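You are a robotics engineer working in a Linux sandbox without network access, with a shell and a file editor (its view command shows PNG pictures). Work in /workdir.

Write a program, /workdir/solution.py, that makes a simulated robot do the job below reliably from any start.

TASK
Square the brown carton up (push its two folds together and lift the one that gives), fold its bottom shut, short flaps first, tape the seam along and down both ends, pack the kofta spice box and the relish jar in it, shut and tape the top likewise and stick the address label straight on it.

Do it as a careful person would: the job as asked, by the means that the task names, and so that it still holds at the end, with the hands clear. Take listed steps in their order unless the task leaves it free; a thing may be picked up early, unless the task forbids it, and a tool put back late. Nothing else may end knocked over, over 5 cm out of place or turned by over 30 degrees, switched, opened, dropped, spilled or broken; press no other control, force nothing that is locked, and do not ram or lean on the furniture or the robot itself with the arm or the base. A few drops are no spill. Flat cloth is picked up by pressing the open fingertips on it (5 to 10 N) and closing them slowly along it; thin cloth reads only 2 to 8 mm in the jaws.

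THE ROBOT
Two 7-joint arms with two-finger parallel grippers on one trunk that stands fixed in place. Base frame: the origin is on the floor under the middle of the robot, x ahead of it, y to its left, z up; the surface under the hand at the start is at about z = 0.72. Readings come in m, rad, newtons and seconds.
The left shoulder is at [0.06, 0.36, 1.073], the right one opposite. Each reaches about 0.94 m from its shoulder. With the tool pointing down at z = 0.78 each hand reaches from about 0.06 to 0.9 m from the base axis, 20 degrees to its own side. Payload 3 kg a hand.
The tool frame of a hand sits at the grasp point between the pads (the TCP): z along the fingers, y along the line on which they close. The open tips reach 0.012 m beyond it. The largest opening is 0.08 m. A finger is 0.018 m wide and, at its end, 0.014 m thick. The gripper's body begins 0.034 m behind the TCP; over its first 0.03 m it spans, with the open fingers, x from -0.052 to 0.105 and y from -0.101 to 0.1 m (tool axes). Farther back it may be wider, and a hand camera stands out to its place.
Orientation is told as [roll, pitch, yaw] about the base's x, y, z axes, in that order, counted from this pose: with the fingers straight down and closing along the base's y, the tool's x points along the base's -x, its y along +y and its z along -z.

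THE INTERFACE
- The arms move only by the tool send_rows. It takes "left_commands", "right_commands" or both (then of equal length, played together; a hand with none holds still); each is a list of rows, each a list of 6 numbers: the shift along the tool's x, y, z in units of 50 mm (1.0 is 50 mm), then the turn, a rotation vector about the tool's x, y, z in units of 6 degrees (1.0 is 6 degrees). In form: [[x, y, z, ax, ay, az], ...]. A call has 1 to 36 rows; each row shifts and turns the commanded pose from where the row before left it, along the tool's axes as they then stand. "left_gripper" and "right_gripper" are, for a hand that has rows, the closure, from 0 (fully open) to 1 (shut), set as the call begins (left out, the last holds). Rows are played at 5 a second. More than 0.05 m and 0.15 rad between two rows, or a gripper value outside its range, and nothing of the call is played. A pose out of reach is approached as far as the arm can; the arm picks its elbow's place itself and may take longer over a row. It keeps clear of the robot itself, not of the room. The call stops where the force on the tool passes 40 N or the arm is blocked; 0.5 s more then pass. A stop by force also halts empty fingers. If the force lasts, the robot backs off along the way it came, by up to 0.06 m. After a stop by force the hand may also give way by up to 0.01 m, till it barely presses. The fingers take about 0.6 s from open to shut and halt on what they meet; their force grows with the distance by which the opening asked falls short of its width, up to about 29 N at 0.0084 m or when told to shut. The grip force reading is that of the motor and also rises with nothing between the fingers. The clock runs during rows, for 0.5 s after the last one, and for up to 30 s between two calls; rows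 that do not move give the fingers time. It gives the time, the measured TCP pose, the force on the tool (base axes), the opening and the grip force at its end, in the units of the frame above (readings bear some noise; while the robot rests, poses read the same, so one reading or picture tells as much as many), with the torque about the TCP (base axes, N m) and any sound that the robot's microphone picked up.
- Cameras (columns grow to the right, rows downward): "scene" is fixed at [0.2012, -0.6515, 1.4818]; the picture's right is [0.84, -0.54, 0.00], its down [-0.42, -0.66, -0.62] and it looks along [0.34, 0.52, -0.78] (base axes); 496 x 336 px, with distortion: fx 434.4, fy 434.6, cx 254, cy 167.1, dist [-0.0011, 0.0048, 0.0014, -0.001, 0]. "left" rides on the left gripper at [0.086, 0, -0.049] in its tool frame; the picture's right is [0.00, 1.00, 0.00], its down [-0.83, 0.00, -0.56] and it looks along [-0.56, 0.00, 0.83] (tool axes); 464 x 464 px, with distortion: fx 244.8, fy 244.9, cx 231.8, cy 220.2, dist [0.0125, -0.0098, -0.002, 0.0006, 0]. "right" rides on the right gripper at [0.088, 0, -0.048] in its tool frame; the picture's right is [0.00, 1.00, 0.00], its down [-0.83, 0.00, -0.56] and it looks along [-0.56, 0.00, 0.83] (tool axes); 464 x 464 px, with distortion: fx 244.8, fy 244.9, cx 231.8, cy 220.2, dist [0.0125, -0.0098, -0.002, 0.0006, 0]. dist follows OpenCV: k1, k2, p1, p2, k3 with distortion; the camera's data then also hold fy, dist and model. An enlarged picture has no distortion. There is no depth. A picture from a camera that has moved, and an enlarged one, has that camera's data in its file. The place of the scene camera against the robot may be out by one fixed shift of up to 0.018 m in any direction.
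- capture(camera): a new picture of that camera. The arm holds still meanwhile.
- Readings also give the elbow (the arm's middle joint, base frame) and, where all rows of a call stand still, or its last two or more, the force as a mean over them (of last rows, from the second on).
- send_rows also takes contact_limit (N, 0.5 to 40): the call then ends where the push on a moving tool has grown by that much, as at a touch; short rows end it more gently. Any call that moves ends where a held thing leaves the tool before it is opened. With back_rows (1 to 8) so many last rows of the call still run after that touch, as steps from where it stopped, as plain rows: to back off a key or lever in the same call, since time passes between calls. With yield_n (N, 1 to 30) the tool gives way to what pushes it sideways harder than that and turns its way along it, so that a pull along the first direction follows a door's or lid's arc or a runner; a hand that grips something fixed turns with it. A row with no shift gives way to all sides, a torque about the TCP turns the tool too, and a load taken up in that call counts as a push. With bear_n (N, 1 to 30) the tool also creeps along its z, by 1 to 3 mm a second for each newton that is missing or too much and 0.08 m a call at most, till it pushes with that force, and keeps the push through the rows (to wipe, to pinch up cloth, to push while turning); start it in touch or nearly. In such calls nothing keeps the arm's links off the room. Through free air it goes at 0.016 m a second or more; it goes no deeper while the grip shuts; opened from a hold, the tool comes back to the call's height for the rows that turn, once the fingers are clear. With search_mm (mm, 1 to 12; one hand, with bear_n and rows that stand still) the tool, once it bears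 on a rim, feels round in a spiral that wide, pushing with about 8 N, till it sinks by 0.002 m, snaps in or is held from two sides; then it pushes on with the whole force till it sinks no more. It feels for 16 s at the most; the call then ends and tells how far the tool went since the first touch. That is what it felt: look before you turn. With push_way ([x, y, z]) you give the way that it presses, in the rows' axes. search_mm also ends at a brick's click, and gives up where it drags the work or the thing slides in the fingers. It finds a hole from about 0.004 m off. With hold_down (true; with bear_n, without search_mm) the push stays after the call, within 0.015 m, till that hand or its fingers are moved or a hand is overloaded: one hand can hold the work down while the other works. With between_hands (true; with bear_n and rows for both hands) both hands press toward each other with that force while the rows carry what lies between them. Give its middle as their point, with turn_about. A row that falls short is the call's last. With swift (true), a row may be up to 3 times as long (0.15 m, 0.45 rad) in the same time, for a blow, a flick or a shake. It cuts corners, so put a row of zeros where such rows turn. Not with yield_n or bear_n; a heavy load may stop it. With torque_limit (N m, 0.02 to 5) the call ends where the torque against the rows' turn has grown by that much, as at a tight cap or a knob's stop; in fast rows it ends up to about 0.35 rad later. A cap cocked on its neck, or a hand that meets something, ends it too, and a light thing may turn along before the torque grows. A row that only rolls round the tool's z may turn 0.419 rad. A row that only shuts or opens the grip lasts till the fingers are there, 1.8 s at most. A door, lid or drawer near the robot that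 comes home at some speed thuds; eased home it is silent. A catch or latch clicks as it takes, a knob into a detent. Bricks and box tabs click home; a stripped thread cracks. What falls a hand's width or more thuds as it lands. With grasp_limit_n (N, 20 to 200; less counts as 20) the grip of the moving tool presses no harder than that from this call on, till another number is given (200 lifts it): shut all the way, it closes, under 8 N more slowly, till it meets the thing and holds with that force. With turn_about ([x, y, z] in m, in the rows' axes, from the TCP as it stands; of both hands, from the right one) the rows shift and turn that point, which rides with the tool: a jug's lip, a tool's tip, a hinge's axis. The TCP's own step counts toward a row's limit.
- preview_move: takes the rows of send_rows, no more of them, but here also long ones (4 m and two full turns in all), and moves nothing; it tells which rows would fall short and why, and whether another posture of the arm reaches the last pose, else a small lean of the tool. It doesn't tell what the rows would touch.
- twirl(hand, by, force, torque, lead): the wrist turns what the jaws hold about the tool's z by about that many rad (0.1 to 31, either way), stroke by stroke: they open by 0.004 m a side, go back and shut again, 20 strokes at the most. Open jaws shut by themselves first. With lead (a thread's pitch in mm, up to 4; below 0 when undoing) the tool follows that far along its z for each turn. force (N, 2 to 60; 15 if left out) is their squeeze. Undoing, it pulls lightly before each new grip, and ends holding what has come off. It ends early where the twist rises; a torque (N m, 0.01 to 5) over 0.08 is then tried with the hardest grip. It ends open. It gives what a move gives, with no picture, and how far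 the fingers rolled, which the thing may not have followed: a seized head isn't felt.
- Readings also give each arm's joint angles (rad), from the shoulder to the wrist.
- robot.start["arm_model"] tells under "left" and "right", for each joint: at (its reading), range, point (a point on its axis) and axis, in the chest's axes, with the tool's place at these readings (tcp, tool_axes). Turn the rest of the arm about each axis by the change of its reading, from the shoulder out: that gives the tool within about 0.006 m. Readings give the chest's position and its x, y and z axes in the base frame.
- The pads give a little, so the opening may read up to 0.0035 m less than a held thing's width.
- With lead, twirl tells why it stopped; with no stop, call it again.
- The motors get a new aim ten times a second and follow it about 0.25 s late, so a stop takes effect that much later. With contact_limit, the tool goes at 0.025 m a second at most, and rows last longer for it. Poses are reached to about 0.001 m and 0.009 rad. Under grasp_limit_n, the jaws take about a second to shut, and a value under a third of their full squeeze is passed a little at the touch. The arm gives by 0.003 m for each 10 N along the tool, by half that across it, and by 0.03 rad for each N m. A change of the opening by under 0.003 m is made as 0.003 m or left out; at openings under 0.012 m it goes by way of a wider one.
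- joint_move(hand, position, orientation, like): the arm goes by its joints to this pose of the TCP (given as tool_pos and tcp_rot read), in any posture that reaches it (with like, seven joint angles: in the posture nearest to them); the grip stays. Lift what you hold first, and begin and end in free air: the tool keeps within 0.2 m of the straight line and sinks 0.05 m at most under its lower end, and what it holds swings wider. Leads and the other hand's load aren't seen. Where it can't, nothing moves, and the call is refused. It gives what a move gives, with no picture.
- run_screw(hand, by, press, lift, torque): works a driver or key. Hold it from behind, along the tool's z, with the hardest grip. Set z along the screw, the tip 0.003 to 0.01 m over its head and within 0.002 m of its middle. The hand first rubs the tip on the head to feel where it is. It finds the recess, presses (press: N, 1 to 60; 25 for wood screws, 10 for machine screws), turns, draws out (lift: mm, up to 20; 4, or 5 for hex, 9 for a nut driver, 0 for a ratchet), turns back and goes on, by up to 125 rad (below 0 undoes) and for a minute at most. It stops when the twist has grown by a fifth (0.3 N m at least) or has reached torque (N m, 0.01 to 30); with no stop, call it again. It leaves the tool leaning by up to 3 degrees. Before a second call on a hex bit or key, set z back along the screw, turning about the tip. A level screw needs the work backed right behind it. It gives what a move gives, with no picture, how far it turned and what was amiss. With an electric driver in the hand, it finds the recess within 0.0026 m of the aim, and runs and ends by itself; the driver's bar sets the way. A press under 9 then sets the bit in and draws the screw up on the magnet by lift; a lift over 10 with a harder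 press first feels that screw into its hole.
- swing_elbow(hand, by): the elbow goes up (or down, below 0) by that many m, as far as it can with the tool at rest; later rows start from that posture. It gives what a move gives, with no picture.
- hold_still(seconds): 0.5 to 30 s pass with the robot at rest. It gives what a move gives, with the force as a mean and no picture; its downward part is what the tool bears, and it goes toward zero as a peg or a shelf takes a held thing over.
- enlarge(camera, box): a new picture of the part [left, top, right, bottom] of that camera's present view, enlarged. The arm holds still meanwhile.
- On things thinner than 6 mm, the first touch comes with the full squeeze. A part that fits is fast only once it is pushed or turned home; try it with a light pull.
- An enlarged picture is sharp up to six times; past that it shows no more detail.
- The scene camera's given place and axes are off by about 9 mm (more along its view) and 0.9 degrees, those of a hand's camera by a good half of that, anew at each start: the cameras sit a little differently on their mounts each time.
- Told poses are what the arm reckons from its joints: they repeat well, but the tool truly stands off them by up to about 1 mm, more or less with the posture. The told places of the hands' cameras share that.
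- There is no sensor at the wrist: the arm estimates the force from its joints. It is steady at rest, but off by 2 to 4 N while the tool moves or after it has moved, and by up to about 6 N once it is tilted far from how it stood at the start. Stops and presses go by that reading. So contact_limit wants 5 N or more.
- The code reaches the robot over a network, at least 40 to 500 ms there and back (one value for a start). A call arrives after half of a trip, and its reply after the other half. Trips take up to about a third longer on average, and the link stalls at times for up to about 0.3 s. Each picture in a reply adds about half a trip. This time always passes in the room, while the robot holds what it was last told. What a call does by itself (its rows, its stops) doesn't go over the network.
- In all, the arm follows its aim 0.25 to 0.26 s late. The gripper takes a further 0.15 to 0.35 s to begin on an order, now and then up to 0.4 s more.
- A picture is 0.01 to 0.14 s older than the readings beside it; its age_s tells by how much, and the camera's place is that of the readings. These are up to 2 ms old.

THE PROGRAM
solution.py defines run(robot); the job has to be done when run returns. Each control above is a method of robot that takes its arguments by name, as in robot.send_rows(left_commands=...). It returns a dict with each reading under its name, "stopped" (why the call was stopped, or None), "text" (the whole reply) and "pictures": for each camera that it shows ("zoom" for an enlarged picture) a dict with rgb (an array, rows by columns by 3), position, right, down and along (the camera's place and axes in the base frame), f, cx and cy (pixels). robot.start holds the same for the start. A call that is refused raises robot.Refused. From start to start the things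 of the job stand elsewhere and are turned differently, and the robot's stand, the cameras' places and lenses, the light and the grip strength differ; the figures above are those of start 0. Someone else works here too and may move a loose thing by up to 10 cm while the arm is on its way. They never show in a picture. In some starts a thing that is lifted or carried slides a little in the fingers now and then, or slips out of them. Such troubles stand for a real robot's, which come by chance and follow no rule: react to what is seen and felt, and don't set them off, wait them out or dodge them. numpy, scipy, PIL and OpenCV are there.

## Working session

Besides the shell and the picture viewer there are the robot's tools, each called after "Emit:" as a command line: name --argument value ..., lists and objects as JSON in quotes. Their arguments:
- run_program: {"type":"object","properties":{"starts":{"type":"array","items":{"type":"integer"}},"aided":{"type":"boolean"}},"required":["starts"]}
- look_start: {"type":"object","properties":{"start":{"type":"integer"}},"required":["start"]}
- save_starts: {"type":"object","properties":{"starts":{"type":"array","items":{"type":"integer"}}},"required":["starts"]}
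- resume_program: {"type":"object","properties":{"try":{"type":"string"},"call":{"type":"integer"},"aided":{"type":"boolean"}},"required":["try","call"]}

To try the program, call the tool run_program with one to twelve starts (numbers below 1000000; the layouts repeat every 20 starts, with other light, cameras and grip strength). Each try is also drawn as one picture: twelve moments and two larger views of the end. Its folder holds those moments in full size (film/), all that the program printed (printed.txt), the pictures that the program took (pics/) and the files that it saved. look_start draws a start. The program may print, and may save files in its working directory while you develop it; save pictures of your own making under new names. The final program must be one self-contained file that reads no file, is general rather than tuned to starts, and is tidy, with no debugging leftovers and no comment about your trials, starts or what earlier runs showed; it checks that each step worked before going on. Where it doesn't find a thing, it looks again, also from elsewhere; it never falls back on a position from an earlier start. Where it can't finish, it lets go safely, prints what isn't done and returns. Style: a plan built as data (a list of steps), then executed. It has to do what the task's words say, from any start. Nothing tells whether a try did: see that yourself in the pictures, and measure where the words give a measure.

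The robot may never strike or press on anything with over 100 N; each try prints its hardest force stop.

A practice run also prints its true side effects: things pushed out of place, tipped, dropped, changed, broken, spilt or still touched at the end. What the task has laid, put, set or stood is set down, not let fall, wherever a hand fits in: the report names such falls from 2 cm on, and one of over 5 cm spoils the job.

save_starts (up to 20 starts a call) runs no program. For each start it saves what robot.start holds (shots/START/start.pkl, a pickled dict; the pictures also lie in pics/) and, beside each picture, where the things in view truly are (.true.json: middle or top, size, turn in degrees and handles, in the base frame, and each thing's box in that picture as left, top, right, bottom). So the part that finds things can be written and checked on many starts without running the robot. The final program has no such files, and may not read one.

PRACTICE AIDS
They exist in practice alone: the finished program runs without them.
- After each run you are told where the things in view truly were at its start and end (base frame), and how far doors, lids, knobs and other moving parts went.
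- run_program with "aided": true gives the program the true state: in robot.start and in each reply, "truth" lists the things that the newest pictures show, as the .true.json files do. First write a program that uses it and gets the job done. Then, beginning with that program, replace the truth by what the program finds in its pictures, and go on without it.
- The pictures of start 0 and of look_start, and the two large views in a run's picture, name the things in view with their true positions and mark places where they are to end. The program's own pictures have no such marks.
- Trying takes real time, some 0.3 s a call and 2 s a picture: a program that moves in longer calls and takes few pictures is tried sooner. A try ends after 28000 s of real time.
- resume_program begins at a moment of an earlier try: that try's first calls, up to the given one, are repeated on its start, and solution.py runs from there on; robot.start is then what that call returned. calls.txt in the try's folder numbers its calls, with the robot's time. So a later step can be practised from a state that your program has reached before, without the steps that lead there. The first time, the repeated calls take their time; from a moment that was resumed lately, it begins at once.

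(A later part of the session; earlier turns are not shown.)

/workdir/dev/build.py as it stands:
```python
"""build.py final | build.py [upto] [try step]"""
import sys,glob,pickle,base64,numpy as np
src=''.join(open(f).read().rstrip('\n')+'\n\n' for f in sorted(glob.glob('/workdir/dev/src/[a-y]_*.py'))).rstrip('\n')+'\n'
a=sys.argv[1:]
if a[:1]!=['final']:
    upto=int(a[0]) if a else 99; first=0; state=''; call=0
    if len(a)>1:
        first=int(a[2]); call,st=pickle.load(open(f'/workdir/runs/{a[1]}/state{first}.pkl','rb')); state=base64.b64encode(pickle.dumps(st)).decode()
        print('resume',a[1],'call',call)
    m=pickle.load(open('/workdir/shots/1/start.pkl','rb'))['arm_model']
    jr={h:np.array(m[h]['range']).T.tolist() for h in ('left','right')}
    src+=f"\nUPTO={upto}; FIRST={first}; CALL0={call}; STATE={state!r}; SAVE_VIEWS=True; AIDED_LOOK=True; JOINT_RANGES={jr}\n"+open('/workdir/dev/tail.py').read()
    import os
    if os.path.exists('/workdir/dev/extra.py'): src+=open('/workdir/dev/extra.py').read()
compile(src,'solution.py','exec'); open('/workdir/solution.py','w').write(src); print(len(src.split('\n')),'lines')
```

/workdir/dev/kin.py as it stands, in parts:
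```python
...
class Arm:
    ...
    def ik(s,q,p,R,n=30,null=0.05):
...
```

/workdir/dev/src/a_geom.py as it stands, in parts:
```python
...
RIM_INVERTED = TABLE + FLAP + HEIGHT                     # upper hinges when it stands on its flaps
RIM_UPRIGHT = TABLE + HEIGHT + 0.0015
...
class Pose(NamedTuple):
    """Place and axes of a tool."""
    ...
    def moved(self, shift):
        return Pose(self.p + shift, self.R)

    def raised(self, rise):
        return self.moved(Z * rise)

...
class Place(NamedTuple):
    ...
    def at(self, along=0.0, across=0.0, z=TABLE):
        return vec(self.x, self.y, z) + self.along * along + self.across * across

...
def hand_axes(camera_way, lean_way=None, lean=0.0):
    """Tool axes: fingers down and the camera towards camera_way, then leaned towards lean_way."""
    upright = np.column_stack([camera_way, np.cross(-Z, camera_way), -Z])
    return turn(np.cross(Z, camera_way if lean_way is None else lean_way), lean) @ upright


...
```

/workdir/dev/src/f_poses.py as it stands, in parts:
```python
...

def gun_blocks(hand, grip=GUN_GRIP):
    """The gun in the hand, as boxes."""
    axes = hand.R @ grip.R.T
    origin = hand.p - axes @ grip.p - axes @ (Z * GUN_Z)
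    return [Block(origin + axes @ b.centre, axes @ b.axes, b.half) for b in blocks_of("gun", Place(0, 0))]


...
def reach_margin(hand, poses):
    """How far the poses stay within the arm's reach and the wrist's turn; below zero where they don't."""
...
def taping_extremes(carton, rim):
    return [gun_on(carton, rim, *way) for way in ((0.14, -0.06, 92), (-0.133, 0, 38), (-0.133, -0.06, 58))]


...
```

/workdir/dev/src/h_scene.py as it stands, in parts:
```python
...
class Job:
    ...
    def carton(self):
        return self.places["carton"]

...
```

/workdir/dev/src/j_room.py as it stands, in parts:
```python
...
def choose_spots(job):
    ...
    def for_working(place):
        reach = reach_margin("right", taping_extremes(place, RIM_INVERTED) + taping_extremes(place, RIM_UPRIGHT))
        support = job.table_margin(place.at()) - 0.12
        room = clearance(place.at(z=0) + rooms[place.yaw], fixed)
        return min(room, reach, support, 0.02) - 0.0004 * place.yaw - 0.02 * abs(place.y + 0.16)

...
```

```bash
cd /workdir/dev && cat src/m_close.py src/p_pack.py src/y_plan.py
```

```text
# ---------------------------------------------------------------- steps: flaps and tape

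def fold_by_edge(job, hand, flap, start):
    """Takes a long flap by its edge and folds it flat; the push is mostly downward, so the carton stays put."""
    arms = job.arms

    def on_edge(angle, push=0.0015):
        return flap.on_edge(angle, hand_axes(flap.out, lean=np.interp(angle, (-20, 0, 60), (33, 25, 35))), push)

    arms.fly(hand, on_edge(start, -0.008).raised(0.05), on_edge(start, -0.008), grip=1, step=0.03, rest=1)
    arms.go(hand, on_edge(start), step=0.005, rest=2)
    arms.go(hand, *map(on_edge, np.arange(start + 3, 60, 3)), step=0.005)
    arms.go(hand, *[flap.on_face(angle, radius, hand_axes(flap.out, lean=38))
                    for angle, radius in ((65, 0.062), (75, 0.05), (85, 0.045), (92, 0.042))], step=0.006, rest=2)


def fold_long_flaps(job, start):
    """The left hand holds the short flaps down while the right folds one long flap; then it folds the other."""
    arms, carton = job.arms, job.carton
    right, left = (Flap.long(carton, job.rim, side) for side in (-1, 1))
    holding = tip_at(carton.at(0, 0.03, job.rim - 0.008), hand_axes(carton.across, lean=12))
    arms.fly_both([holding.raised(0.14), Pose(right.hinge + right.out * 0.08 + Z * 0.17, hand_axes(right.out, lean=25))],
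                  (holding.raised(0.06), None), grips=(0, 1), step=0.03)
    arms.go("left", holding, step=0.006, rest=2)
    fold_by_edge(job, "right", right, start)
    arms.go("left", holding.raised(0.04), holding.raised(0.13), step=0.02)
    fold_by_edge(job, "left", left, start)
    arms.go_both([arms.aim[hand].moved(Z * 0.09 + flap.out * 0.02) for hand, flap in zip(HANDS, (left, right))], step=0.015)
    job.measure_standing((50, 60, 50, 60))


def hold_seam(job, along):
    """The left fingers, one on each long flap, press them flat."""
    pose = Pose(job.carton.at(along, 0, job.rim + 0.006), hand_axes(job.carton.along * np.sign(along)))
    job.arms.fly("left", pose.raised(0.13), pose.raised(0.055), grip=0)
    job.arms.go("left", pose, step=0.006, rest=1)


def gun_grasps(place):
    return [Pose(place.at(z=GUN_Z) + place.axes @ GUN_GRIP.p, place.axes @ GUN_GRIP.R)]


def tape_seam(job):
    """Runs the gun up the far end, along the seam and down the near end, cuts the tape and lays the gun back."""
    arms, carton = job.arms, job.carton
    aside = Pose(carton.at(0, 0.26, job.rim + 0.17), hand_axes(carton.across))
    wall, top = END + ROLLER_RADIUS, CARD / 2 + ROLLER_RADIUS

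    def roll(*ways, **options):
        arms.go("right", *[gun_on(carton, job.rim, *way, job.gun_grip) for way in ways], **options)

    arms.fly("right", PARK["right"])
    hold_seam(job, -0.085)
    rest = take(job, "gun", "right", gun_grasps, 0.056, 0.0225)
    above = gun_on(carton, job.rim, wall + 0.015, 0.04, 92)
    arms.rise("right", height=above.p[2])
    arms.fly("right", above.moved(-carton.across * 0.12), above, step=0.035, spin=6)
    job.look("right")

    roll((wall + 0.012, -0.06, 92), step=0.02)
    roll((wall - 0.012, -0.06, 92), step=0.004, rest=1)
    roll((wall - 0.012, -0.005, 92), step=0.005, rest=1)
    roll((wall + 0.004, 0, 92), (wall, 0.021, 90), (0.104, 0.021, 85), step=0.005)
    roll((0.104, top - 0.002, 85), step=0.003, rest=1)
    arms.go("left", arms.aim["left"].raised(0.08))
    arms.fly("left", aside)
    roll((0.1, top - 0.004, 60), (0.09, top - 0.005, 50), step=0.005, spin=4)
    roll((0, top - 0.005, 50), (-0.085, top - 0.005, 42), step=0.008)
    hold_seam(job, 0.05)
    roll((-0.11, top - 0.004, 38), (-0.124, top - 0.003, 38), (-0.132, 0.003, 38), (-0.132, -0.008, 38), step=0.004)
    roll((0.006 - wall, -0.008, 38), step=0.003, rest=1)
    roll((0.006 - wall, -0.058, 38), step=0.005, rest=1)
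    arms.heard = ""
    roll((0.005 - wall, -0.058, 48), (0.001 - wall, -0.058, 57), spin=3, rest=2)
    roll((-wall - 0.02, -0.058, 50), (-wall - 0.02, 0.05, 50), step=0.015)
    job.look("right")
    arms.go("left", arms.aim["left"].raised(0.08))
    arms.fly("left", aside)
    arms.go("right", arms.aim["right"].moved(-carton.across * 0.15 + carton.along * 0.05))
    arms.fly("right", rest.at_height(0.98), step=0.035, spin=6)
    set_down(job, "right", rest, 0.056)
    job.note("gun", job.places["gun"])
    job.measure_standing(SHUT)


def splay_long_flaps(job):
    """Bends the long flaps outward, to make way for the hand that packs."""
    arms = job.arms
    flaps = [Flap.long(job.carton, job.rim, side) for side in (1, -1)]

    def inside(angle, gap=0.0):
        return [flap.on_face(angle, 0.062, hand_axes(flap.out, lean=15), -1, gap) for flap in flaps]

    arms.fly_both([pose.raised(0.06) for pose in inside(0, 0.012)], grips=(1, 1), rest=2)
    arms.go_both(inside(0, 0.012), step=0.03)
    arms.go_both(*map(inside, np.arange(0, -101, -10)), step=0.008, rest=1)
    arms.go_both(*map(inside, (-80, -60, -40)), step=0.025)
    job.measure_standing((-50, 0, -50, 0))


def fold_short_flap(job, hand, end):
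    """One hand folds a short top flap in, past level, so that it springs back no farther than half way."""
    arms, carton = job.arms, job.carton
    flap, camera_way = Flap.short(carton, job.rim, end), carton.across * (1 if hand == "left" else -1)

    def folding(angle, push=0.0015):
        R = turn(np.cross(Z, camera_way), -8) @ hand_axes(camera_way, flap.out, np.clip(90 - angle, 0, 25))
        return flap.on_edge(angle, R, push) if angle < 66 else flap.on_face(angle, np.interp(angle, (105, 120), (0.062, 0.052)), R)

    arms.fly_both([folding(0, -0.008).raised(0.07) if each == hand else PARK[each] for each in HANDS], grips=(1, 1))
    arms.go(hand, folding(0, -0.008), step=0.03, rest=1)
    arms.go(hand, folding(0), step=0.005, rest=2)
    arms.go(hand, *map(folding, np.arange(3, 121, 3)), step=0.006, rest=2)
    arms.go(hand, *map(folding, (100, 80)), folding(50, -0.01), folding(50, -0.01).raised(0.08), step=0.02)
    job.measure_standing((-50, 62, -50, 62 if end < 0 else 0))


def raise_long_flaps(job):
    """Both hands stand the splayed long flaps up again."""
    arms = job.arms
    flaps = [Flap.long(job.carton, job.rim, side) for side in (1, -1)]

    def outside(angle, gap=0.0):
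        return [flap.beside_edge(angle, gap) for flap in flaps]

    arms.fly_both([pose.raised(0.1) for pose in outside(-55, 0.012)], outside(-55, 0.012), grips=(1, 1))
    arms.go_both(*map(outside, np.arange(-50, 6, 5)), step=0.007, rest=2)
    arms.go_both(outside(-20), outside(-40), step=0.02)
    job.measure_standing((-16, 62, -16, 62))

# ---------------------------------------------------------------- steps: packing and labelling

def pack(job, name, side):
    """The right hand stands the thing on the carton's floor, against the long wall on that side."""
    arms = job.arms
    if handy(job, name, job.places[name]) < 0.008:
        arms.fly("right", PARK["right"])
        relocate(job, name, np.concatenate([block.points() for block in job.shapes["carton"]]))
    arms.fly("left", ASIDE)
    take(job, name, "right", lambda place: packing_grasps(name, place), 0.08 if name == "jar" else 0.072, THICKNESS[name])
    arms.rise("right", height=1.0)
    job.look("right")
    out = job.carton.across * side
    half = JAR_RADIUS if name == "jar" else BOX_SIZE[0] / 2
    pose = packing_grasp(name, job.carton.shifted(0, side * (WIDTH / 2 - half - 0.002)), out, FLOOR)
    inward = pose.moved(-out * 0.009)
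    arms.fly("right", inward.at_height(1.0), step=0.035, rest=1)
    job.look("right")
    arms.go("right", inward.raised(0.075), pose.raised(0.05), step=0.02)
    set_down(job, "right", pose, THICKNESS[name] + 0.02)
    arms.go("right", pose.raised(0.05), inward.raised(0.1), step=0.02)
    job.measure_standing((-50, 0, -50, 0))


def stick_label(job):
    """The left hand peels the label off and lays its free end on the lid; the right presses and wipes it on."""
    arms, carton = job.arms, job.carton
    label = job.places["label"]
    arms.fly_both([tip_at(label.at(-0.1, 0, 0.98), pitched(label.along, 55)), PARK["right"]], grips=(0.55, 1), rest=1)
    label = job.seek("label", [job.look("left")], near=label)
    pinch = tip_at(label.at(0.017 - LABEL_LENGTH / 2, 0, LABEL_Z), pitched(label.along, 40))
    arms.fly("left", pinch.moved(Z * 0.1 - label.along * 0.04), pinch.moved(-label.along * 0.04))
    arms.go("left", pinch, step=0.015, rest=1)
    arms.go("left", grip=1, rest=4)
    arms.go("left", *[pinch.moved(Z * up - label.along * back) for back, up in ((0.005, 0.01), (0.015, 0.03), (0.03, 0.06), (0.05, 0.12))],
            step=0.008, rest=1)
    job.look("left")

    def holding(along, up, pitch):
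        return tip_at(carton.at(along, 0.036, job.rim + CARD / 2 + up), pitched(carton.along, pitch))

    def pressing(along, up, across=0.0):
        return touching(carton.at(along, 0.036 + across, job.rim + CARD / 2 + up), Z, hand_axes(carton.along, lean=25))

    arms.rise("left", height=1.0)
    arms.fly("left", holding(-0.02, 0.17, 30), holding(-0.02, 0.1, 30), step=0.03, rest=2)
    job.look("left")
    arms.go("left", *[holding(*way) for way in ((-0.02, 0.06, 30), (-0.03, 0.045, 38), (-0.034, 0.03, 45), (-0.036, 0.019, 50))],
            step=0.006, spin=3, rest=1)
    arms.fly("right", pressing(0.1, 0.15, -0.05), pressing(0.05, 0.03), pressing(0.045, 0.008))
    arms.go("right", pressing(0.045, -0.002), step=0.004, rest=1)
    arms.go("right", pressing(0.025, -0.002), step=0.008, rest=1)
    arms.go("left", grip=0.9, rest=3)
    arms.go("left", holding(-0.05, 0.025, 50), holding(-0.08, 0.04, 50), step=0.006)
    arms.go("left", holding(-0.12, 0.12, 60))
    arms.fly("left", PARK["left"])
    arms.go("right", pressing(-0.055, -0.002), step=0.015, rest=1)
    arms.go("right", pressing(-0.05, 0.05))
    job.measure_standing(SHUT)

# ---------------------------------------------------------------- the plan

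class Step(NamedTuple):
    name: str
    action: Callable
    arguments: tuple = ()
    tries: int = 1


PLAN = [
    Step("look over the table", survey, tries=2),
    Step("make room", clear_room),
    Step("lay the flat carton clear", slide_flat),
    Step("square the carton up", square_up),
    Step("stand it bottom up", stand_up),
    Step("fold the bottom's short flaps", fold_short_flaps_together),
    Step("turn it for taping", turn_to_work),
    Step("fold the bottom's long flaps", fold_long_flaps, (0,)),
    Step("tape the bottom", tape_seam),
    Step("turn it upright", turn_over),
    Step("spread the top open", splay_long_flaps),
    Step("pack the spice box", pack, ("box", -1)),
    Step("pack the relish jar", pack, ("jar", 1)),
    Step("fold the top's far short flap", fold_short_flap, ("right", 1)),
    Step("fold the top's near short flap", fold_short_flap, ("left", -1)),
    Step("raise the top's long flaps", raise_long_flaps),
    Step("fold the top's long flaps", fold_long_flaps, (-16,)),
    Step("tape the top", tape_seam),
    Step("stick the label on", stick_label),
]


def perform(job, step):
    for tries_left in reversed(range(step.tries)):
        try:
            return step.action(job, *step.arguments)
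        except Trouble:
            if not tries_left:
                raise


def run(robot):
    job = Job(robot)
    for number, step in enumerate(PLAN):
        try:
            perform(job, step)
        except (Trouble, robot.Refused) as trouble:
            print(f"Stopped: {trouble}. Not done:", "; ".join(later.name for later in PLAN[number:]))
            return
    print("The carton is packed, taped and labelled.")
```

```bash
cd /workdir; cat dev/dry.py; cat dev/lib.py; ls runs | tail -5
```

```text
"""dry run on known layouts: no physics, no pictures; reports joint limits and clearances. dry.py layouts..."""
from lays import *
import kin, traceback
ARM={h:kin.Arm(h) for h in HANDS}
class Mock:
    class Refused(Exception): pass
    def __init__(s,k):
        s.start=pickle.load(open(f'/workdir/shots/{k}/start.pkl','rb')); s.o=dict(s.start); s.q={h:vec(*s.start[h+'_joint angles']) for h in HANDS}
        s.P={h:Pose(vec(*s.start[h+'_tool_pos']),Rotation.from_euler('xyz',s.start[h+'_tcp_rot']).as_matrix()@FINGERS_DOWN) for h in HANDS}; s.t=0; s.bad={}; s.n=0
    def flag(s,kind,val):
        f=sys._getframe(2)
        while f.f_code.co_name in ('follow','go','go_both','fly','fly_both','rise','look_from','roll'): f=f.f_back
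        key=(s.step,f'{f.f_code.co_name}:{f.f_lineno}',kind); s.bad[key]=min(s.bad.get(key,9),val)
    def send_rows(s,**kw):
        hs=[h for h in HANDS if h+'_commands' in kw]; s.n+=1; s.t+=.8
        for h in hs:
            g=kw.get(h+'_gripper')
            if g is not None:
                w=0.08*(1-g); J=s.job
                if g==1 and J.held and J.held[0]==h: w={0.055:.052,.052:.052,.037:.045,.033:.045,.026:.0225}.get(round(J.held[1].p[2]-TABLE,3),.003)
                elif g==1: w=.003
                s.o[h+'_width']=w
        rows=list(zip(*[kw[h+'_commands'] for h in hs]))
        for i,rr in enumerate(rows):
            s.t+=.2
            for h,r in zip(hs,rr):
                r=vec(*r); assert np.linalg.norm(r[:3])<=1 and np.linalg.norm(r[3:])*6<8.59
                p,R=s.P[h]; s.P[h]=Pose(p+R@r[:3]*.05,R@Rotation.from_rotvec(r[3:]*6,degrees=True).as_matrix())
            if not KIN: continue
            for h in hs:
                p,R=s.P[h]; last=s.__dict__.setdefault('last',{}).get(h)
                if last is not None and i<len(rows)-1 and np.linalg.norm(last.p-p)<.025 and np.abs(last.R-R).max()<.1: continue
                s.last[h]=s.P[h]; a=ARM[h]; q,e1,e2=a.ik(s.q[h],p,R,8); 
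                if e1>.002: q,e1,e2=a.ik(q,p,R,20)
                s.q[h]=q; m=np.minimum(q-a.lo,a.hi-q)
                if e1+e2*.002>.003: s.flag(h[0]+'REACH'+f'j{m.argmin()+1}',-e1-e2*.002)
                elif m.min()<.08: s.flag(h[0]+f'j{m.argmin()+1}',m.min())
                pts=hand_points([s.P[h]],round(s.o[h+'_width'],2)); o=[x for x in HANDS if x!=h][0]
                for name,sh in s.job.shapes.items():
                    if name!='carton' and name not in s.free and not (name in('jar','box','gun') and np.linalg.norm(p[:2]-s.job.places[name][:2])<.06):
                        c=clearance(pts,sh)
                        if c<.005: s.flag(h[0]+'-'+name,c)
                c=clearance(pts,hand_blocks(s.P[o],s.o[o+'_width']))
                if c<.015: s.flag('hands',c)
                A,B=a.fk(q)[2],ARM[o].fk(s.q[o])[2]
                d=min(np.linalg.norm(u-v) for u in (A[3],A[4],(A[3]+A[4])/2) for v in (B[3],B[4],(B[3]+B[4])/2))
                if d<.215: s.flag('arms',d)
        for h in HANDS: s.o[h+'_tool_pos']=s.P[h].p; s.o[h+'_tcp_rot']=Rotation.from_matrix(s.P[h].R@FINGERS_DOWN).as_euler('xyz')
        return dict(s.o,stopped=None,text='heard: rip, snap')
def _seek(job,name,views=(),near=None,roughly=False): job.note(name,job.places[name]); return job.places[name]
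def _ml(job,guess,shear): job.watch(guess.at(z=TABLE+.17)); job.note('carton',guess); return 88
def _ms(job,flaps,shear=88,guess=None):
    p=guess or job.carton; job.watch(p.at(z=job.rim)); half=SIDE+FLAP*sin(max(0,-min(flaps))); job.note('carton',p,[Block.standing(p,(-END,END),(-half,half),(0,job.rim+FLAP-TABLE))]); return shear,np.array(flaps)
Job.look=lambda job,hand: None; Job.seek=_seek; Job.measure_lying=_ml; Job.measure_standing=_ms
if os.path.exists('dry_extra.py'): exec(open('dry_extra.py').read())
KIN=sys.argv[1]=='kin'; L=layouts(); ims=[]
for k in (map(int,sys.argv[2:]) if sys.argv[2:] else range(20)):
    r=Mock(k); job=r.job=Job(r); P=dict(L[k]); job.table=P.pop('table'); t0=time.time(); r.step=0; r.free=()
    for n,p in P.items(): job.note(n,p)
    job.arms.fly_both([PARK[h] for h in HANDS]); ex=[]; moves=0; before=dict(job.places)
    for r.step,st in list(enumerate(PLAN))[1:]:
        r.free=('label',) if 'label' in st.name else ()
        try: st.action(job,*st.arguments)
        except Exception as e: print('  EXC',st.name,repr(e)); traceback.print_exc(limit=-2); break
        for n in ('jar','box'):
            if job.places[n]!=before[n]: moves+=1; ex.append((block_faces(n,job.places[n]),(0,0,255) if r.step<3 else (200,0,200)))
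        before=dict(job.places)
    S_=job.spots; fixed=[b for n in ('label','gun','leaflet') for b in blocks_of(n,P[n])]; w=S_['work']
    print(k,f"slide {S_['square'].distance(P['carton'])*1000:.0f} sq {clearance(placed(squaring_room(),S_['square']),fixed)*1000:.0f} stand {np.round(S_['stand'][:2],2)} work {np.round(w,3)} room {clearance(w.at(z=0)+working_room(w.yaw),fixed)*1000:.0f} reach {reach_margin('right',taping_extremes(w,RIM_INVERTED)+taping_extremes(w,RIM_UPRIGHT))*1000:.0f} moves {moves} t={r.t:.0f}s cpu {time.time()-t0:.0f}",'; '.join(f'{a} {b} {c} {v:.3f}' for (a,b,c),v in r.bad.items()),flush=True)
    ex+=[(lying_faces(S_['square']),(0,120,0)),(standing_faces((*w,90,*OPEN),RIM_INVERTED),(0,0,0)),(standing_faces((*S_['stand'],90,*OPEN),RIM_INVERTED),(0,160,160))]
    im=paint(L[k],ex); cv2.putText(im,str(k),(5,20),0,.6,(0,0,0)); ims.append(im)
save(ims,5)
import glob,pickle,sys,time
exec(compile(''.join(open(f).read().rstrip('\n')+'\n\n' for f in sorted(glob.glob('/workdir/dev/src/[a-y]_*.py'))),'/workdir/solution.py','exec'))
np.set_printoptions(precision=4, suppress=True, linewidth=200)
CAM_P,CAM_R=CAMERA
def mkview(p,mount=None,grey=None,opening=0.08):
    v=View(p,np.zeros(6) if mount is None else mount,grey); R=v.told_axes@CAM_R.T; v.hide(hand_blocks(Pose(v.told_place-R@CAM_P,R),opening,False)); return v
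def true_place(T,name):
    n,d={'carton':('brown carton',0),'label':('address label',90),'jar':('relish jar',0),'box':('kofta spice box',0),'gun':('red tape gun',0),'leaflet':('leaflet',90)}[name]
    if n not in T: return None
    p=Place(*T[n]['centre'][:2],T[n]['yaw']+d)
    return p.shifted(-0.0965) if name=='leaflet' else p
def err(name,p,t):
    if p is None: return f'{name}:NONE'
    if t is None: return f'{name}:?'
    d=t.axes.T@(p.at()-t.at())*1000
    return f'{name}:{d[0]:.1f},{d[1]:.1f},'+('' if name=='jar' else f'{wrap(p.yaw-t.yaw,180):.1f}')
def draw(v,faces,im=None,col=(0,255,0),sc=1):
    if im is None: im=cv2.resize(np.clip(v.rgb*120,0,255).astype(np.uint8),None,fx=sc,fy=sc,interpolation=cv2.INTER_CUBIC)
    for f in faces: cv2.polylines(im,[np.rint(((v.project(f)+.5)*sc-.5)*16).astype(np.int32)],True,col,1,cv2.LINE_AA,4)
    return im
def save(ims,cols=3,name='/tmp/m.png'):
    ims=list(ims)+[ims[0]*0]*(-len(ims)%cols)
    cv2.imwrite(name,np.vstack([np.hstack(ims[i:i+cols]) for i in range(0,len(ims),cols)])[...,::-1])
067_start16
067_start17
067_start18
067_start19
068_start18
```

View /workdir/start0/pics/000_scene.png

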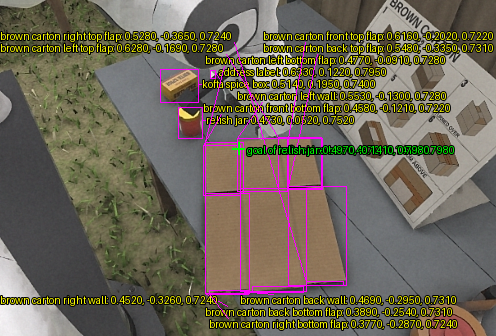

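```bash
cd /workdir/dev && git add -A >/dev/null 2>&1; git commit -qm "first draft" ; python build.py 99 && (timeout 500 python dry.py kin 1 > /tmp/kin1.txt 2>&1; cat /tmp/kin1.txt | cut -c1-2500)
```

```text
1620 lines
1 slide 75 sq 16 stand [ 0.52 -0.14] work [ 0.57 -0.25 15.  ] room 21 reach 20 moves 1 t=670s cpu 17 7 fold_by_edge:1293 hands 0.005; 7 fold_long_flaps:1307 hands 0.013; 8 tape_seam:1338 rREACHj4 -0.043; 8 tape_seam:1338 rj4 0.006; 8 tape_seam:1338 arms 0.198; 8 tape_seam:1341 rREACHj4 -0.045; 8 tape_seam:1342 rREACHj4 -0.063; 8 tape_seam:1343 rREACHj4 -0.065; 8 tape_seam:1344 rREACHj4 -0.089; 8 tape_seam:1345 rREACHj4 -0.089; 8 tape_seam:1348 rREACHj4 -0.181; 8 tape_seam:1349 rREACHj4 -0.336; 8 hold_seam:1316 lREACHj4 -0.027; 8 hold_seam:1317 lREACHj4 -0.013; 8 tape_seam:1351 rREACHj4 -0.377; 8 tape_seam:1352 rREACHj4 -0.368; 8 tape_seam:1353 rREACHj2 -0.361; 8 tape_seam:1355 rREACHj2 -0.342; 8 tape_seam:1356 rREACHj2 -0.348; 8 tape_seam:1356 rREACHj4 -0.368; 8 tape_seam:1358 lREACHj4 -0.019; 8 tape_seam:1360 rREACHj4 -0.336; 8 tape_seam:1361 rREACHj4 -0.232; 8 set_down:1111 rREACHj4 -0.245; 8 set_down:1112 rREACHj2 -0.232; 8 set_down:1113 rREACHj2 -0.232; 8 watch:972 rREACHj4 -0.244; 8 watch:973 rREACHj4 -0.231; 9 turn_over:1269 rREACHj4 -0.185; 9 turn_over:1269 rREACHj2 -0.169; 9 turn_over:1272 rREACHj2 -0.161; 9 turn_over:1273 rREACHj2 -0.171; 9 turn_over:1274 rREACHj2 -0.177; 9 turn_over:1274 rREACHj4 -0.151; 9 turn_over:1275 rREACHj2 -0.113; 9 turn_over:1276 rREACHj2 -0.103; 9 turn_over:1278 rREACHj2 -0.104; 9 turn_over:1278 rREACHj4 -0.107; 9 watch:973 rREACHj4 -0.241; 9 watch:973 lj5 0.006; 9 watch:973 lj6 0.000; 9 watch:973 lREACHj5 -0.297; 10 splay_long_flaps:1375 lREACHj5 -0.257; 10 splay_long_flaps:1375 rREACHj4 -0.239; 10 splay_long_flaps:1376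 lREACHj5 -0.141; 10 splay_long_flaps:1376 rREACHj4 -0.213; 10 splay_long_flaps:1377 lREACHj5 -0.132; 10 splay_long_flaps:1377 rREACHj4 -0.206; 10 splay_long_flaps:1378 lREACHj5 -0.127; 10 splay_long_flaps:1378 rREACHj4 -0.200; 10 watch:972 lREACHj5 -0.138; 10 watch:972 rREACHj4 -0.199; 10 watch:973 lREACHj5 -0.297; 10 watch:973 rREACHj4 -0.241; 11 pack:1419 rREACHj4 -0.270; 11 take:1089 lREACHj5 -0.262; 11 take:1095 lREACHj5 -0.034; 11 take:1096 lREACHj6 -0.014; 11 take:1096 l-label -0.001; 11 take:1099 lREACHj6 -0.008; 11 take:1099 l-label -0.001; 11 take:1103 lREACHj6 -0.014; 11 take:1104 lREACHj5 -0.072; 11 relocate:1141 lREACHj5 -0.342; 11 set_down:1111 lREACHj5 -0.335; 11 set_down:1112 lREACHj5 -0.247; 11 set_down:1113 lREACHj5 -0.247; 11 relocate:1144 lREACHj5 -0.322; 11 relocate:1146 lREACHj5 -0.352; 11 pack:1421 lREACHj5 -0.344; 11 pack:1421 lREACHj1 -0.238; 11 take:1089 rREACHj4 -0.278; 11 take:bash: git: command not found
```

```bash
cd /workdir/dev && cat kin.py && cat lays.py
```

```text
from base import *
import pickle
_s=pickle.load(open('/workdir/shots/1/start.pkl','rb'))
class Arm:
    def __init__(s,h,start=_s):
        m=start['arm_model'][h]; s.at=V(*m['at']); s.lo,s.hi=np.array(m['range']).T
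        s.P=np.array(m['point']); s.A=np.array([unit(a) for a in m['axis']]); s.t=V(*m['tcp']); s.R=np.array(m['tool_axes'])
        s.C=V(*start['chest position']); s.q0=V(*start[h+'_joint angles'])
        s.R=s.R.T if np.abs(s.R.T-rpy_to_R(start[h+'_tcp_rot'])).sum()<np.abs(s.R-rpy_to_R(start[h+'_tcp_rot'])).sum() else s.R
    def fk(s,q):
        R=np.eye(3); t=s.C.copy(); pts=[]; ax=[]
        Rs=Rot.from_rotvec(s.A*(q-s.at)[:,None]).as_matrix()
        for i in range(7):
            pts.append(R@s.P[i]+t); ax.append(R@s.A[i])
            t=t+R@(s.P[i]-Rs[i]@s.P[i]); R=R@Rs[i]
        return R@s.t+t,R@s.R,np.array(pts),np.array(ax)
    def ik(s,q,p,R,n=30,null=0.05):
        q=q.copy()
        for it in range(n):
            pc,Rc,pts,ax=s.fk(q)
            e=np.r_[p-pc,0.3*Rot.from_matrix(R@Rc.T).as_rotvec()]
            J=np.vstack([np.cross(ax,pc-pts).T,0.3*ax.T])
            m=np.minimum(q-s.lo,s.hi-q); w=np.clip(m/0.3,0.02,1)
            Jw=J*w; dq=w*(Jw.T@np.linalg.solve(Jw@Jw.T+1e-4*np.eye(6),e))
            if it<n-6:
                g=1/np.maximum(q-s.lo,0.05)**2-1/np.maximum(s.hi-q,0.05)**2
                v=np.linalg.svd(J)[2][-1]; dq+=v*np.clip(null*(v@g),-0.02,0.02)
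            dq*=min(1,0.2/max(np.abs(dq).max(),1e-9))
            q=np.clip(q+dq,s.lo,s.hi)
        pc,Rc,pts,ax=s.fk(q)
        return q,np.linalg.norm(p-pc),np.degrees(np.linalg.norm(Rot.from_matrix(R@Rc.T).as_rotvec()))
    def follow(s,q,way,step=0.04,turn=8,show=False,n=10):
        p,R=s.fk(q)[:2]; worst=(9,None); err=0
        for k,(p1,R1) in enumerate(way):
            rv=Rot.from_matrix(R.T@R1).as_rotvec(); m=max(1,int(np.ceil(max(np.linalg.norm(p1-p)/step,np.degrees(np.linalg.norm(rv))/turn))))
            for i in range(1,m+1):
                q,e1,e2=s.ik(q,p+(p1-p)*i/m,R@Rot.from_rotvec(rv*i/m).as_matrix(),n)
                mg=np.minimum(q-s.lo,s.hi-q); err=max(err,e1+e2*0.002)
                if mg.min()<worst[0]: worst=(round(mg.min(),2),int(mg.argmin())+1,k)
            p,R=p1,R1
            if show: pts=s.fk(q)[2]; print(k,q.round(2),'err',round(e1,4),round(e2,1),'elbow',pts[3].round(2),'wrist',pts[4].round(2))
        return q,worst,round(err,4)
if __name__=='__main__':
    L,Rr=Arm('left'),Arm('right')
    print(L.fk(V(-0.583, 1.08, 1.372, 1.625, -0.024, 1.218, -0.62))[:3]); print(Rr.fk(V(-0.372, 0.49, 0.105, 1.552, 0.552, 1.946, -1.534))[:3])
    c=V(0.554,-0.316,0.7985); a=-Y; Rc=np.column_stack([a,np.cross(Z,a),Z]); dn=(-0.012,0.04); U=(-1,1); al=43
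    for arm,sd in ((L,-1),(Rr,1)):
        print(arm.follow(arm.q0,[squeeze_pose(c+Z*z,Rc,sd,dn,U,al,-0.02) for z in (0.12,0.1,0.05,0)]+[squeeze_pose(V(0.55,-0.2,0.89),rot(a,-t)@Rc,sd,dn,U,al,0) for t in (0,30,60,90)],show=True))
from lib import *
import json,os
EDGE={0:(.354,.398),1:(.354,.394),2:(.302,.398),3:(.306,.446),4:(.302,.346),5:(.354,.498),6:(.402,.446),7:(.302,.346),8:(.302,.446),9:(.406,.394),18:(.402,.394)}
def layouts():
    L={}
    for k in range(20):
        T={}
        for f in glob.glob(f'/workdir/shots/{k}/pics/*.true.json'):
            for x in json.load(open(f))['things']: T[x['name']]=x
        if k<10: T.update(pickle.load(open(f'/workdir/runs/052_start{k}/L3.pkl','rb'))[1])
        P={n:true_place(T,n) for n in ('carton','label','gun','leaflet','jar','box')}
        if k in EDGE: P['table']=Place(*EDGE[k])
        for f in sorted(glob.glob('/workdir/runs/*_start*/state1.pkl')):
            if int(f.split('_start')[1].split('/')[0])%20==k:
                for n,v in pickle.load(open(f,'rb'))[1]['places'].items():
                    if P.get(n) is None: P[n]=Place(*v[1])
        if k==11 and not P['gun']: P['gun']=Place(.452,-.475,31)
        if k==6 and not P['leaflet']: P['leaflet']=Place(.83,-.25,0)
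        P.setdefault('table',None)
        if P['table'] is None: P['table']=Place(round((P['carton'].x-.2)/.05)*.05+(.05 if k==11 else 0),.4)
        if P['gun'] is None: P['gun']=Place(P['carton'].x,-.62,15)
        if P['leaflet'] is None: P['leaflet']=Place(P['carton'].x+.22,-.25,0)
        L[k]=P
    return L
S=290
def px(p): return np.rint(np.stack([(0.55-p[...,1])*S,(1.05-p[...,0])*S],-1)*16).astype(np.int32)
def paint(P,extra=()):
    im=np.full((int(.85*S),int(1.35*S),3),235,np.uint8); t=P['table']
    cv2.fillConvexPoly(im,px(quad(t.at(),t.along*.9,-t.across*1.4)),(190,190,190),shift=4)
    for f in lying_faces(P['carton']): cv2.fillConvexPoly(im,px(f),(190,150,100),shift=4)
    for n,c in (('leaflet',(255,255,255)),('label',(60,60,70)),('gun',(200,40,40)),('jar',(250,220,0)),('box',(230,140,0))):
        for f in block_faces(n,P[n]): cv2.fillConvexPoly(im,px(f),c,shift=4)
    for faces,c in extra:
        for f in faces: cv2.polylines(im,[px(f)],True,c,1,cv2.LINE_AA,4)
    for x,y in ((.5,0),(.5,-.2),(.5,-.4)): cv2.circle(im,tuple(int(v) for v in px(vec(x,y,0))//16),1,(0,0,255))
    im[0]=0; im[:,0]=0
    return im
if __name__=='__main__':
    ims=[]
    for k,P in layouts().items():
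        im=paint(P); cv2.putText(im,str(k),(5,20),0,.6,(0,0,0)); ims.append(im)
    save(ims,5)
```

```bash
cd /workdir/dev && python - <<'E'
s=open('dry.py').read()
s=s.replace("""                s.q[h]=q; m=np""","""                if e1>.002:
                    for q1 in (s.q[h],a.q0):
                        q2=a.ik(q1,p,R,60)
                        if q2[1]<e1-.001: q,e1,e2=q2
                        if e1<.002: break
                if e1<.002 and q[3]>.35: s.q[h]=q
                m=np""")
open('dry.py','w').write(s)
s=open('src/m_close.py').read()
s=s.replace("above.moved(-carton.across * 0.12), above,","above.moved(-carton.across * 0.12 - carton.along * 0.08), above,")
open('src/m_close.py','w').write(s)
E
python build.py 99; (timeout 500 python dry.py kin 1 2>&1 | cut -c1-2500) & (timeout 500 python dry.py kin 18 2>&1 | cut -c1-2500); wait
```

```text
1620 lines
18 slide 186 sq 12 stand [ 0.58 -0.08] work [ 0.55 -0.19 25.  ] room 20 reach 20 moves 2 t=696s cpu 14 7 fold_by_edge:1293 hands 0.005; 7 fold_long_flaps:1307 hands 0.013; 8 tape_seam:1338 rREACHj4 -0.008; 9 watch:973 lj5 0.000; 9 watch:973 lj6 0.000; 16 fold_by_edge:1293 hands 0.005; 16 fold_long_flaps:1307 hands 0.013; 18 stick_label:1462 arms 0.172; 18 stick_label:1462 hands 0.011; 18 stick_label:1463 arms 0.168; 18 stick_label:1464 hands 0.007; 18 stick_label:1464 arms 0.172; 18 stick_label:1465 hands 0.008; 18 stick_label:1465 arms 0.172; 18 stick_label:1466 arms 0.165; 18 stick_label:1467 arms 0.136; 18 stick_label:1468 arms 0.150
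1 slide 75 sq 16 stand [ 0.52 -0.14] work [ 0.57 -0.25 15.  ] room 21 reach 20 moves 1 t=670s cpu 14 7 fold_by_edge:1293 hands 0.005; 7 fold_long_flaps:1307 hands 0.013; 8 hold_seam:1316 lREACHj4 -0.027; 8 hold_seam:1317 lREACHj4 -0.014; 8 tape_seam:1358 lREACHj4 -0.019; 9 watch:973 lj5 0.006; 9 watch:973 lj6 0.000; 11 take:1096 l-label -0.001; 11 take:1099 l-label -0.001; 16 fold_by_edge:1293 hands 0.005; 16 fold_long_flaps:1307 hands 0.013; 17 hold_seam:1316 lREACHj4 -0.016; 17 hold_seam:1317 lREACHj4 -0.010; 17 hold_seam:1317 lREACHj2 -0.011; 17 tape_seam:1358 lREACHj4 -0.012; 18 stick_label:1462 hands 0.011; 18 stick_label:1462 arms 0.184; 18 stick_label:1463 arms 0.180; 18 stick_label:1464 hands 0.007; 18 stick_label:1464 arms 0.184; 18 stick_label:1465 hands 0.008; 18 stick_label:1465 arms 0.184; 18 stick_label:1466 arms 0.177; 18 stick_label:1467 arms 0.147; 18 stick_label:1468 arms 0.164
```

```bash
cd /workdir/dev && python - <<'E'
s=open('src/f_poses.py').read()
s=s.replace('''def gun_blocks(''','''def astride_seam(carton, rim, along):
    """The left hand with one open finger on each long flap."""
    return Pose(carton.at(along, 0, rim + 0.006), hand_axes(carton.along * np.sign(along)))


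def gun_blocks(''')
open('src/f_poses.py','w').write(s)
s=open('src/m_close.py').read()
s=s.replace("pose = Pose(job.carton.at(along, 0, job.rim + 0.006), hand_axes(job.carton.along * np.sign(along)))","pose = astride_seam(job.carton, job.rim, along)")
open('src/m_close.py','w').write(s)
s=open('src/j_room.py').read()
s=s.replace('''        reach = reach_margin("right", taping_extremes(place, RIM_INVERTED) + taping_extremes(place, RIM_UPRIGHT))
''','''        reach = min(reach_margin("right", taping_extremes(place, RIM_INVERTED) + taping_extremes(place, RIM_UPRIGHT)),
                    reach_margin("left", [astride_seam(place, RIM_INVERTED, 0.05).raised(0.13)]))
''')
open('src/j_room.py','w').write(s)
E
python build.py 99; cat e42.py | head -70; (timeout 500 python dry.py kin 1 2>&1 | cut -c1-1000)
```

```text
1626 lines
def lab(b,tag):
    t=b.truth['address label']; print(tag,t['centre'],t['yaw'],t['tilt'],t['foot_top_z'],'F',b.force('left'),'w',b.last['left_width'],[l for l in b.last['text'].split('\n') if 'heard' in l])
def pitched(d,p): p=np.radians(p); return frame(d*np.cos(p)-Z*np.sin(p),x=np.cross(Z,d))
def run(robot):
    b=Bot(robot); b.shot('scene'); b.shot('left'); b.shot('right')
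    C,A,N=cpose(b,0); print(C,A)
    t=b.truth['address label']; c=V(*t['centre']); d=rot(Z,t['yaw'])@Y
    R=pitched(d,40); tip=c-d*(0.057-0.017); p=tip-R[:,2]*0.012
    fly(b,'left',(p+Z*0.2-d*0.04,R),[(p-d*0.04,R)],grip=0.55,pad=1); b.shot('left','a0'); lab(b,'pre')
    b.go('right',[(V(0.5,-0.3,1.1),down(90)),cam_pose(V(0.6,-0.12,1.02),V(0.6,0.08,0.82),-X)]); 
    b.go('left',(p,R),step=0.015,pad=1); b.shot('left','a1'); lab(b,'in')
    b.go('left',(p,R),grip=1,pad=4); b.shot('left','a2'); b.shot('right','a3'); lab(b,'shut')
    for k,(dd,dz) in enumerate(((0.005,0.01),(0.015,0.03),(0.03,0.06),(0.05,0.12))):
        b.go('left',(p-d*dd+Z*dz,R),step=0.008,pad=2); b.shot('right',f'b{k}'); lab(b,dz)
    b.shot('left','b4'); print(b.pose('left'),mg(b))
1 slide 75 sq 16 stand [ 0.52 -0.14] work [ 0.52  -0.175 25.   ] room 32 reach 20 moves 2 t=691s cpu 16 7 fold_by_edge:1299 hands 0.005; 7 fold_long_flaps:1313 hands 0.013; 9 watch:978 lj5 0.000; 9 watch:978 lj6 0.002; 11 take:1102 l-label -0.001; 11 take:1105 l-label -0.001; 16 fold_by_edge:1299 hands 0.005; 16 fold_long_flaps:1313 hands 0.013; 18 stick_label:1468 arms 0.173; 18 stick_label:1468 hands 0.011; 18 stick_label:1469 arms 0.168; 18 stick_label:1470 hands 0.007; 18 stick_label:1470 arms 0.172; 18 stick_label:1471 hands 0.008; 18 stick_label:1471 arms 0.172; 18 stick_label:1472 arms 0.164; 18 stick_label:1473 arms 0.133; 18 stick_label:1474 arms 0.145
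```

Emit:
run_program --starts '[1]' --aided true

```text
start 1: the program ran to its end; ended at 41 s after 18 calls; force stops 0; side effects: none; picture: runs/069_start1/film.png
truly, at the start (base frame, m): brown carton middle [0.55, -0.175, 0.722], turned -90.0 degrees; kofta spice box middle [0.508, 0.16, 0.74], turned 68.0 degrees; brown carton inside top [0.505, -0.175, 0.798], turned -90.0 degrees; relish jar middle [0.414, 0.169, 0.752], turned 52.0 degrees; address label middle [0.645, 0.08, 0.795], turned -90.0 degrees; brown carton back wall middle [0.55, -0.325, 0.731], turned to 178.0 degrees (shut 90.0, open 0.0); brown carton left wall middle [0.55, -0.14, 0.728], turned to 2.0 degrees (shut 90.0, open 0.0); brown carton back top flap middle [0.639, -0.325, 0.731], turned to 0.0 degrees (shut 90.0, open 0.0); brown carton front top flap middle [0.639, -0.175, 0.722], turned to 0.0 degrees (shut 90.0, open 0.0); brown carton left top flap middle [0.635, -0.14, 0.728], turned to 0.0 degrees (shut 90.0, open 0.0); brown carton back bottom flap middle [0.461, -0.325, 0.731], turned to 0.0 degrees (shut 90.0, open 0.0); brown carton front bottom flap middle [0.461, -0.175, 0.722], turned to 0.0 degrees (shut 90.0, open 0.0); label feeder middle [0.671, 0.08, 0.757], turned -90.0 degrees; brown carton left bottom flap middle [0.465, -0.14, 0.728], turned to 0.0 degrees (shut 90.0, open 0.0); brown carton right bottom flap middle [0.465, -0.36, 0.724], turned to -0.0 degrees (shut 90.0, open 0.0); leaflet middle [0.899, -0.25, 0.853], turned -90.0 degrees
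truly, at the end (base frame, m): brown carton middle [0.55, -0.175, 0.722], turned -90.0 degrees; kofta spice box middle [0.508, 0.16, 0.74], turned 68.0 degrees; brown carton inside top [0.505, -0.175, 0.798], turned -90.0 degrees; relish jar middle [0.414, 0.169, 0.752], turned 52.0 degrees; address label middle [0.645, 0.08, 0.795], turned -90.0 degrees; red tape gun middle [0.514, -0.606, 0.749], turned 10.0 degrees; brown carton right bottom flap middle [0.465, -0.36, 0.724], turned to -0.0 degrees (shut 90.0, open 0.0); brown carton back bottom flap middle [0.461, -0.325, 0.731], turned to 0.0 degrees (shut 90.0, open 0.0); brown carton right wall middle [0.55, -0.36, 0.724], turned to 2.0 degrees (shut 90.0, open 0.0); brown carton back wall middle [0.55, -0.325, 0.731], turned to 178.0 degrees (shut 90.0, open 0.0); brown carton right top flap middle [0.635, -0.36, 0.724], turned to -0.0 degrees (shut 90.0, open 0.0); brown carton back top flap middle [0.639, -0.325, 0.731], turned to 0.0 degrees (shut 90.0, open 0.0)
truly, parts that move: brown carton back wall turns from 90 (shut) to 0 (open) degrees: 178 at the start, 178 to 178 on the way, 178 at the end; brown carton left wall turns from 90 (shut) to 0 (open) degrees: 2 at the start, 2 to 2 on the way, 2 at the end; brown carton back top flap turns from 90 (shut) to 0 (open) degrees: 0 at the start, 0 to 0 on the way, 0 at the end; brown carton front top flap turns from 90 (shut) to 0 (open) degrees: 0 at the start, 0 to 0 on the way, 0 at the end; brown carton left top flap turns from 90 (shut) to 0 (open) degrees: 0 at the start, 0 to 0 on the way, 0 at the end; brown carton back bottom flap turns from 90 (shut) to 0 (open) degrees: 0 at the start, 0 to 0 on the way, 0 at the end; brown carton front bottom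 flap turns from 90 (shut) to 0 (open) degrees: 0 at the start, 0 to 0 on the way, 0 at the end; brown carton left bottom flap turns from 90 (shut) to 0 (open) degrees: 0 at the start, 0 to 0 on the way, 0 at the end
CRASH PicklingError("Can't pickle <class '<run_path>.Block'>: import of module '<run_path>' failed")
```

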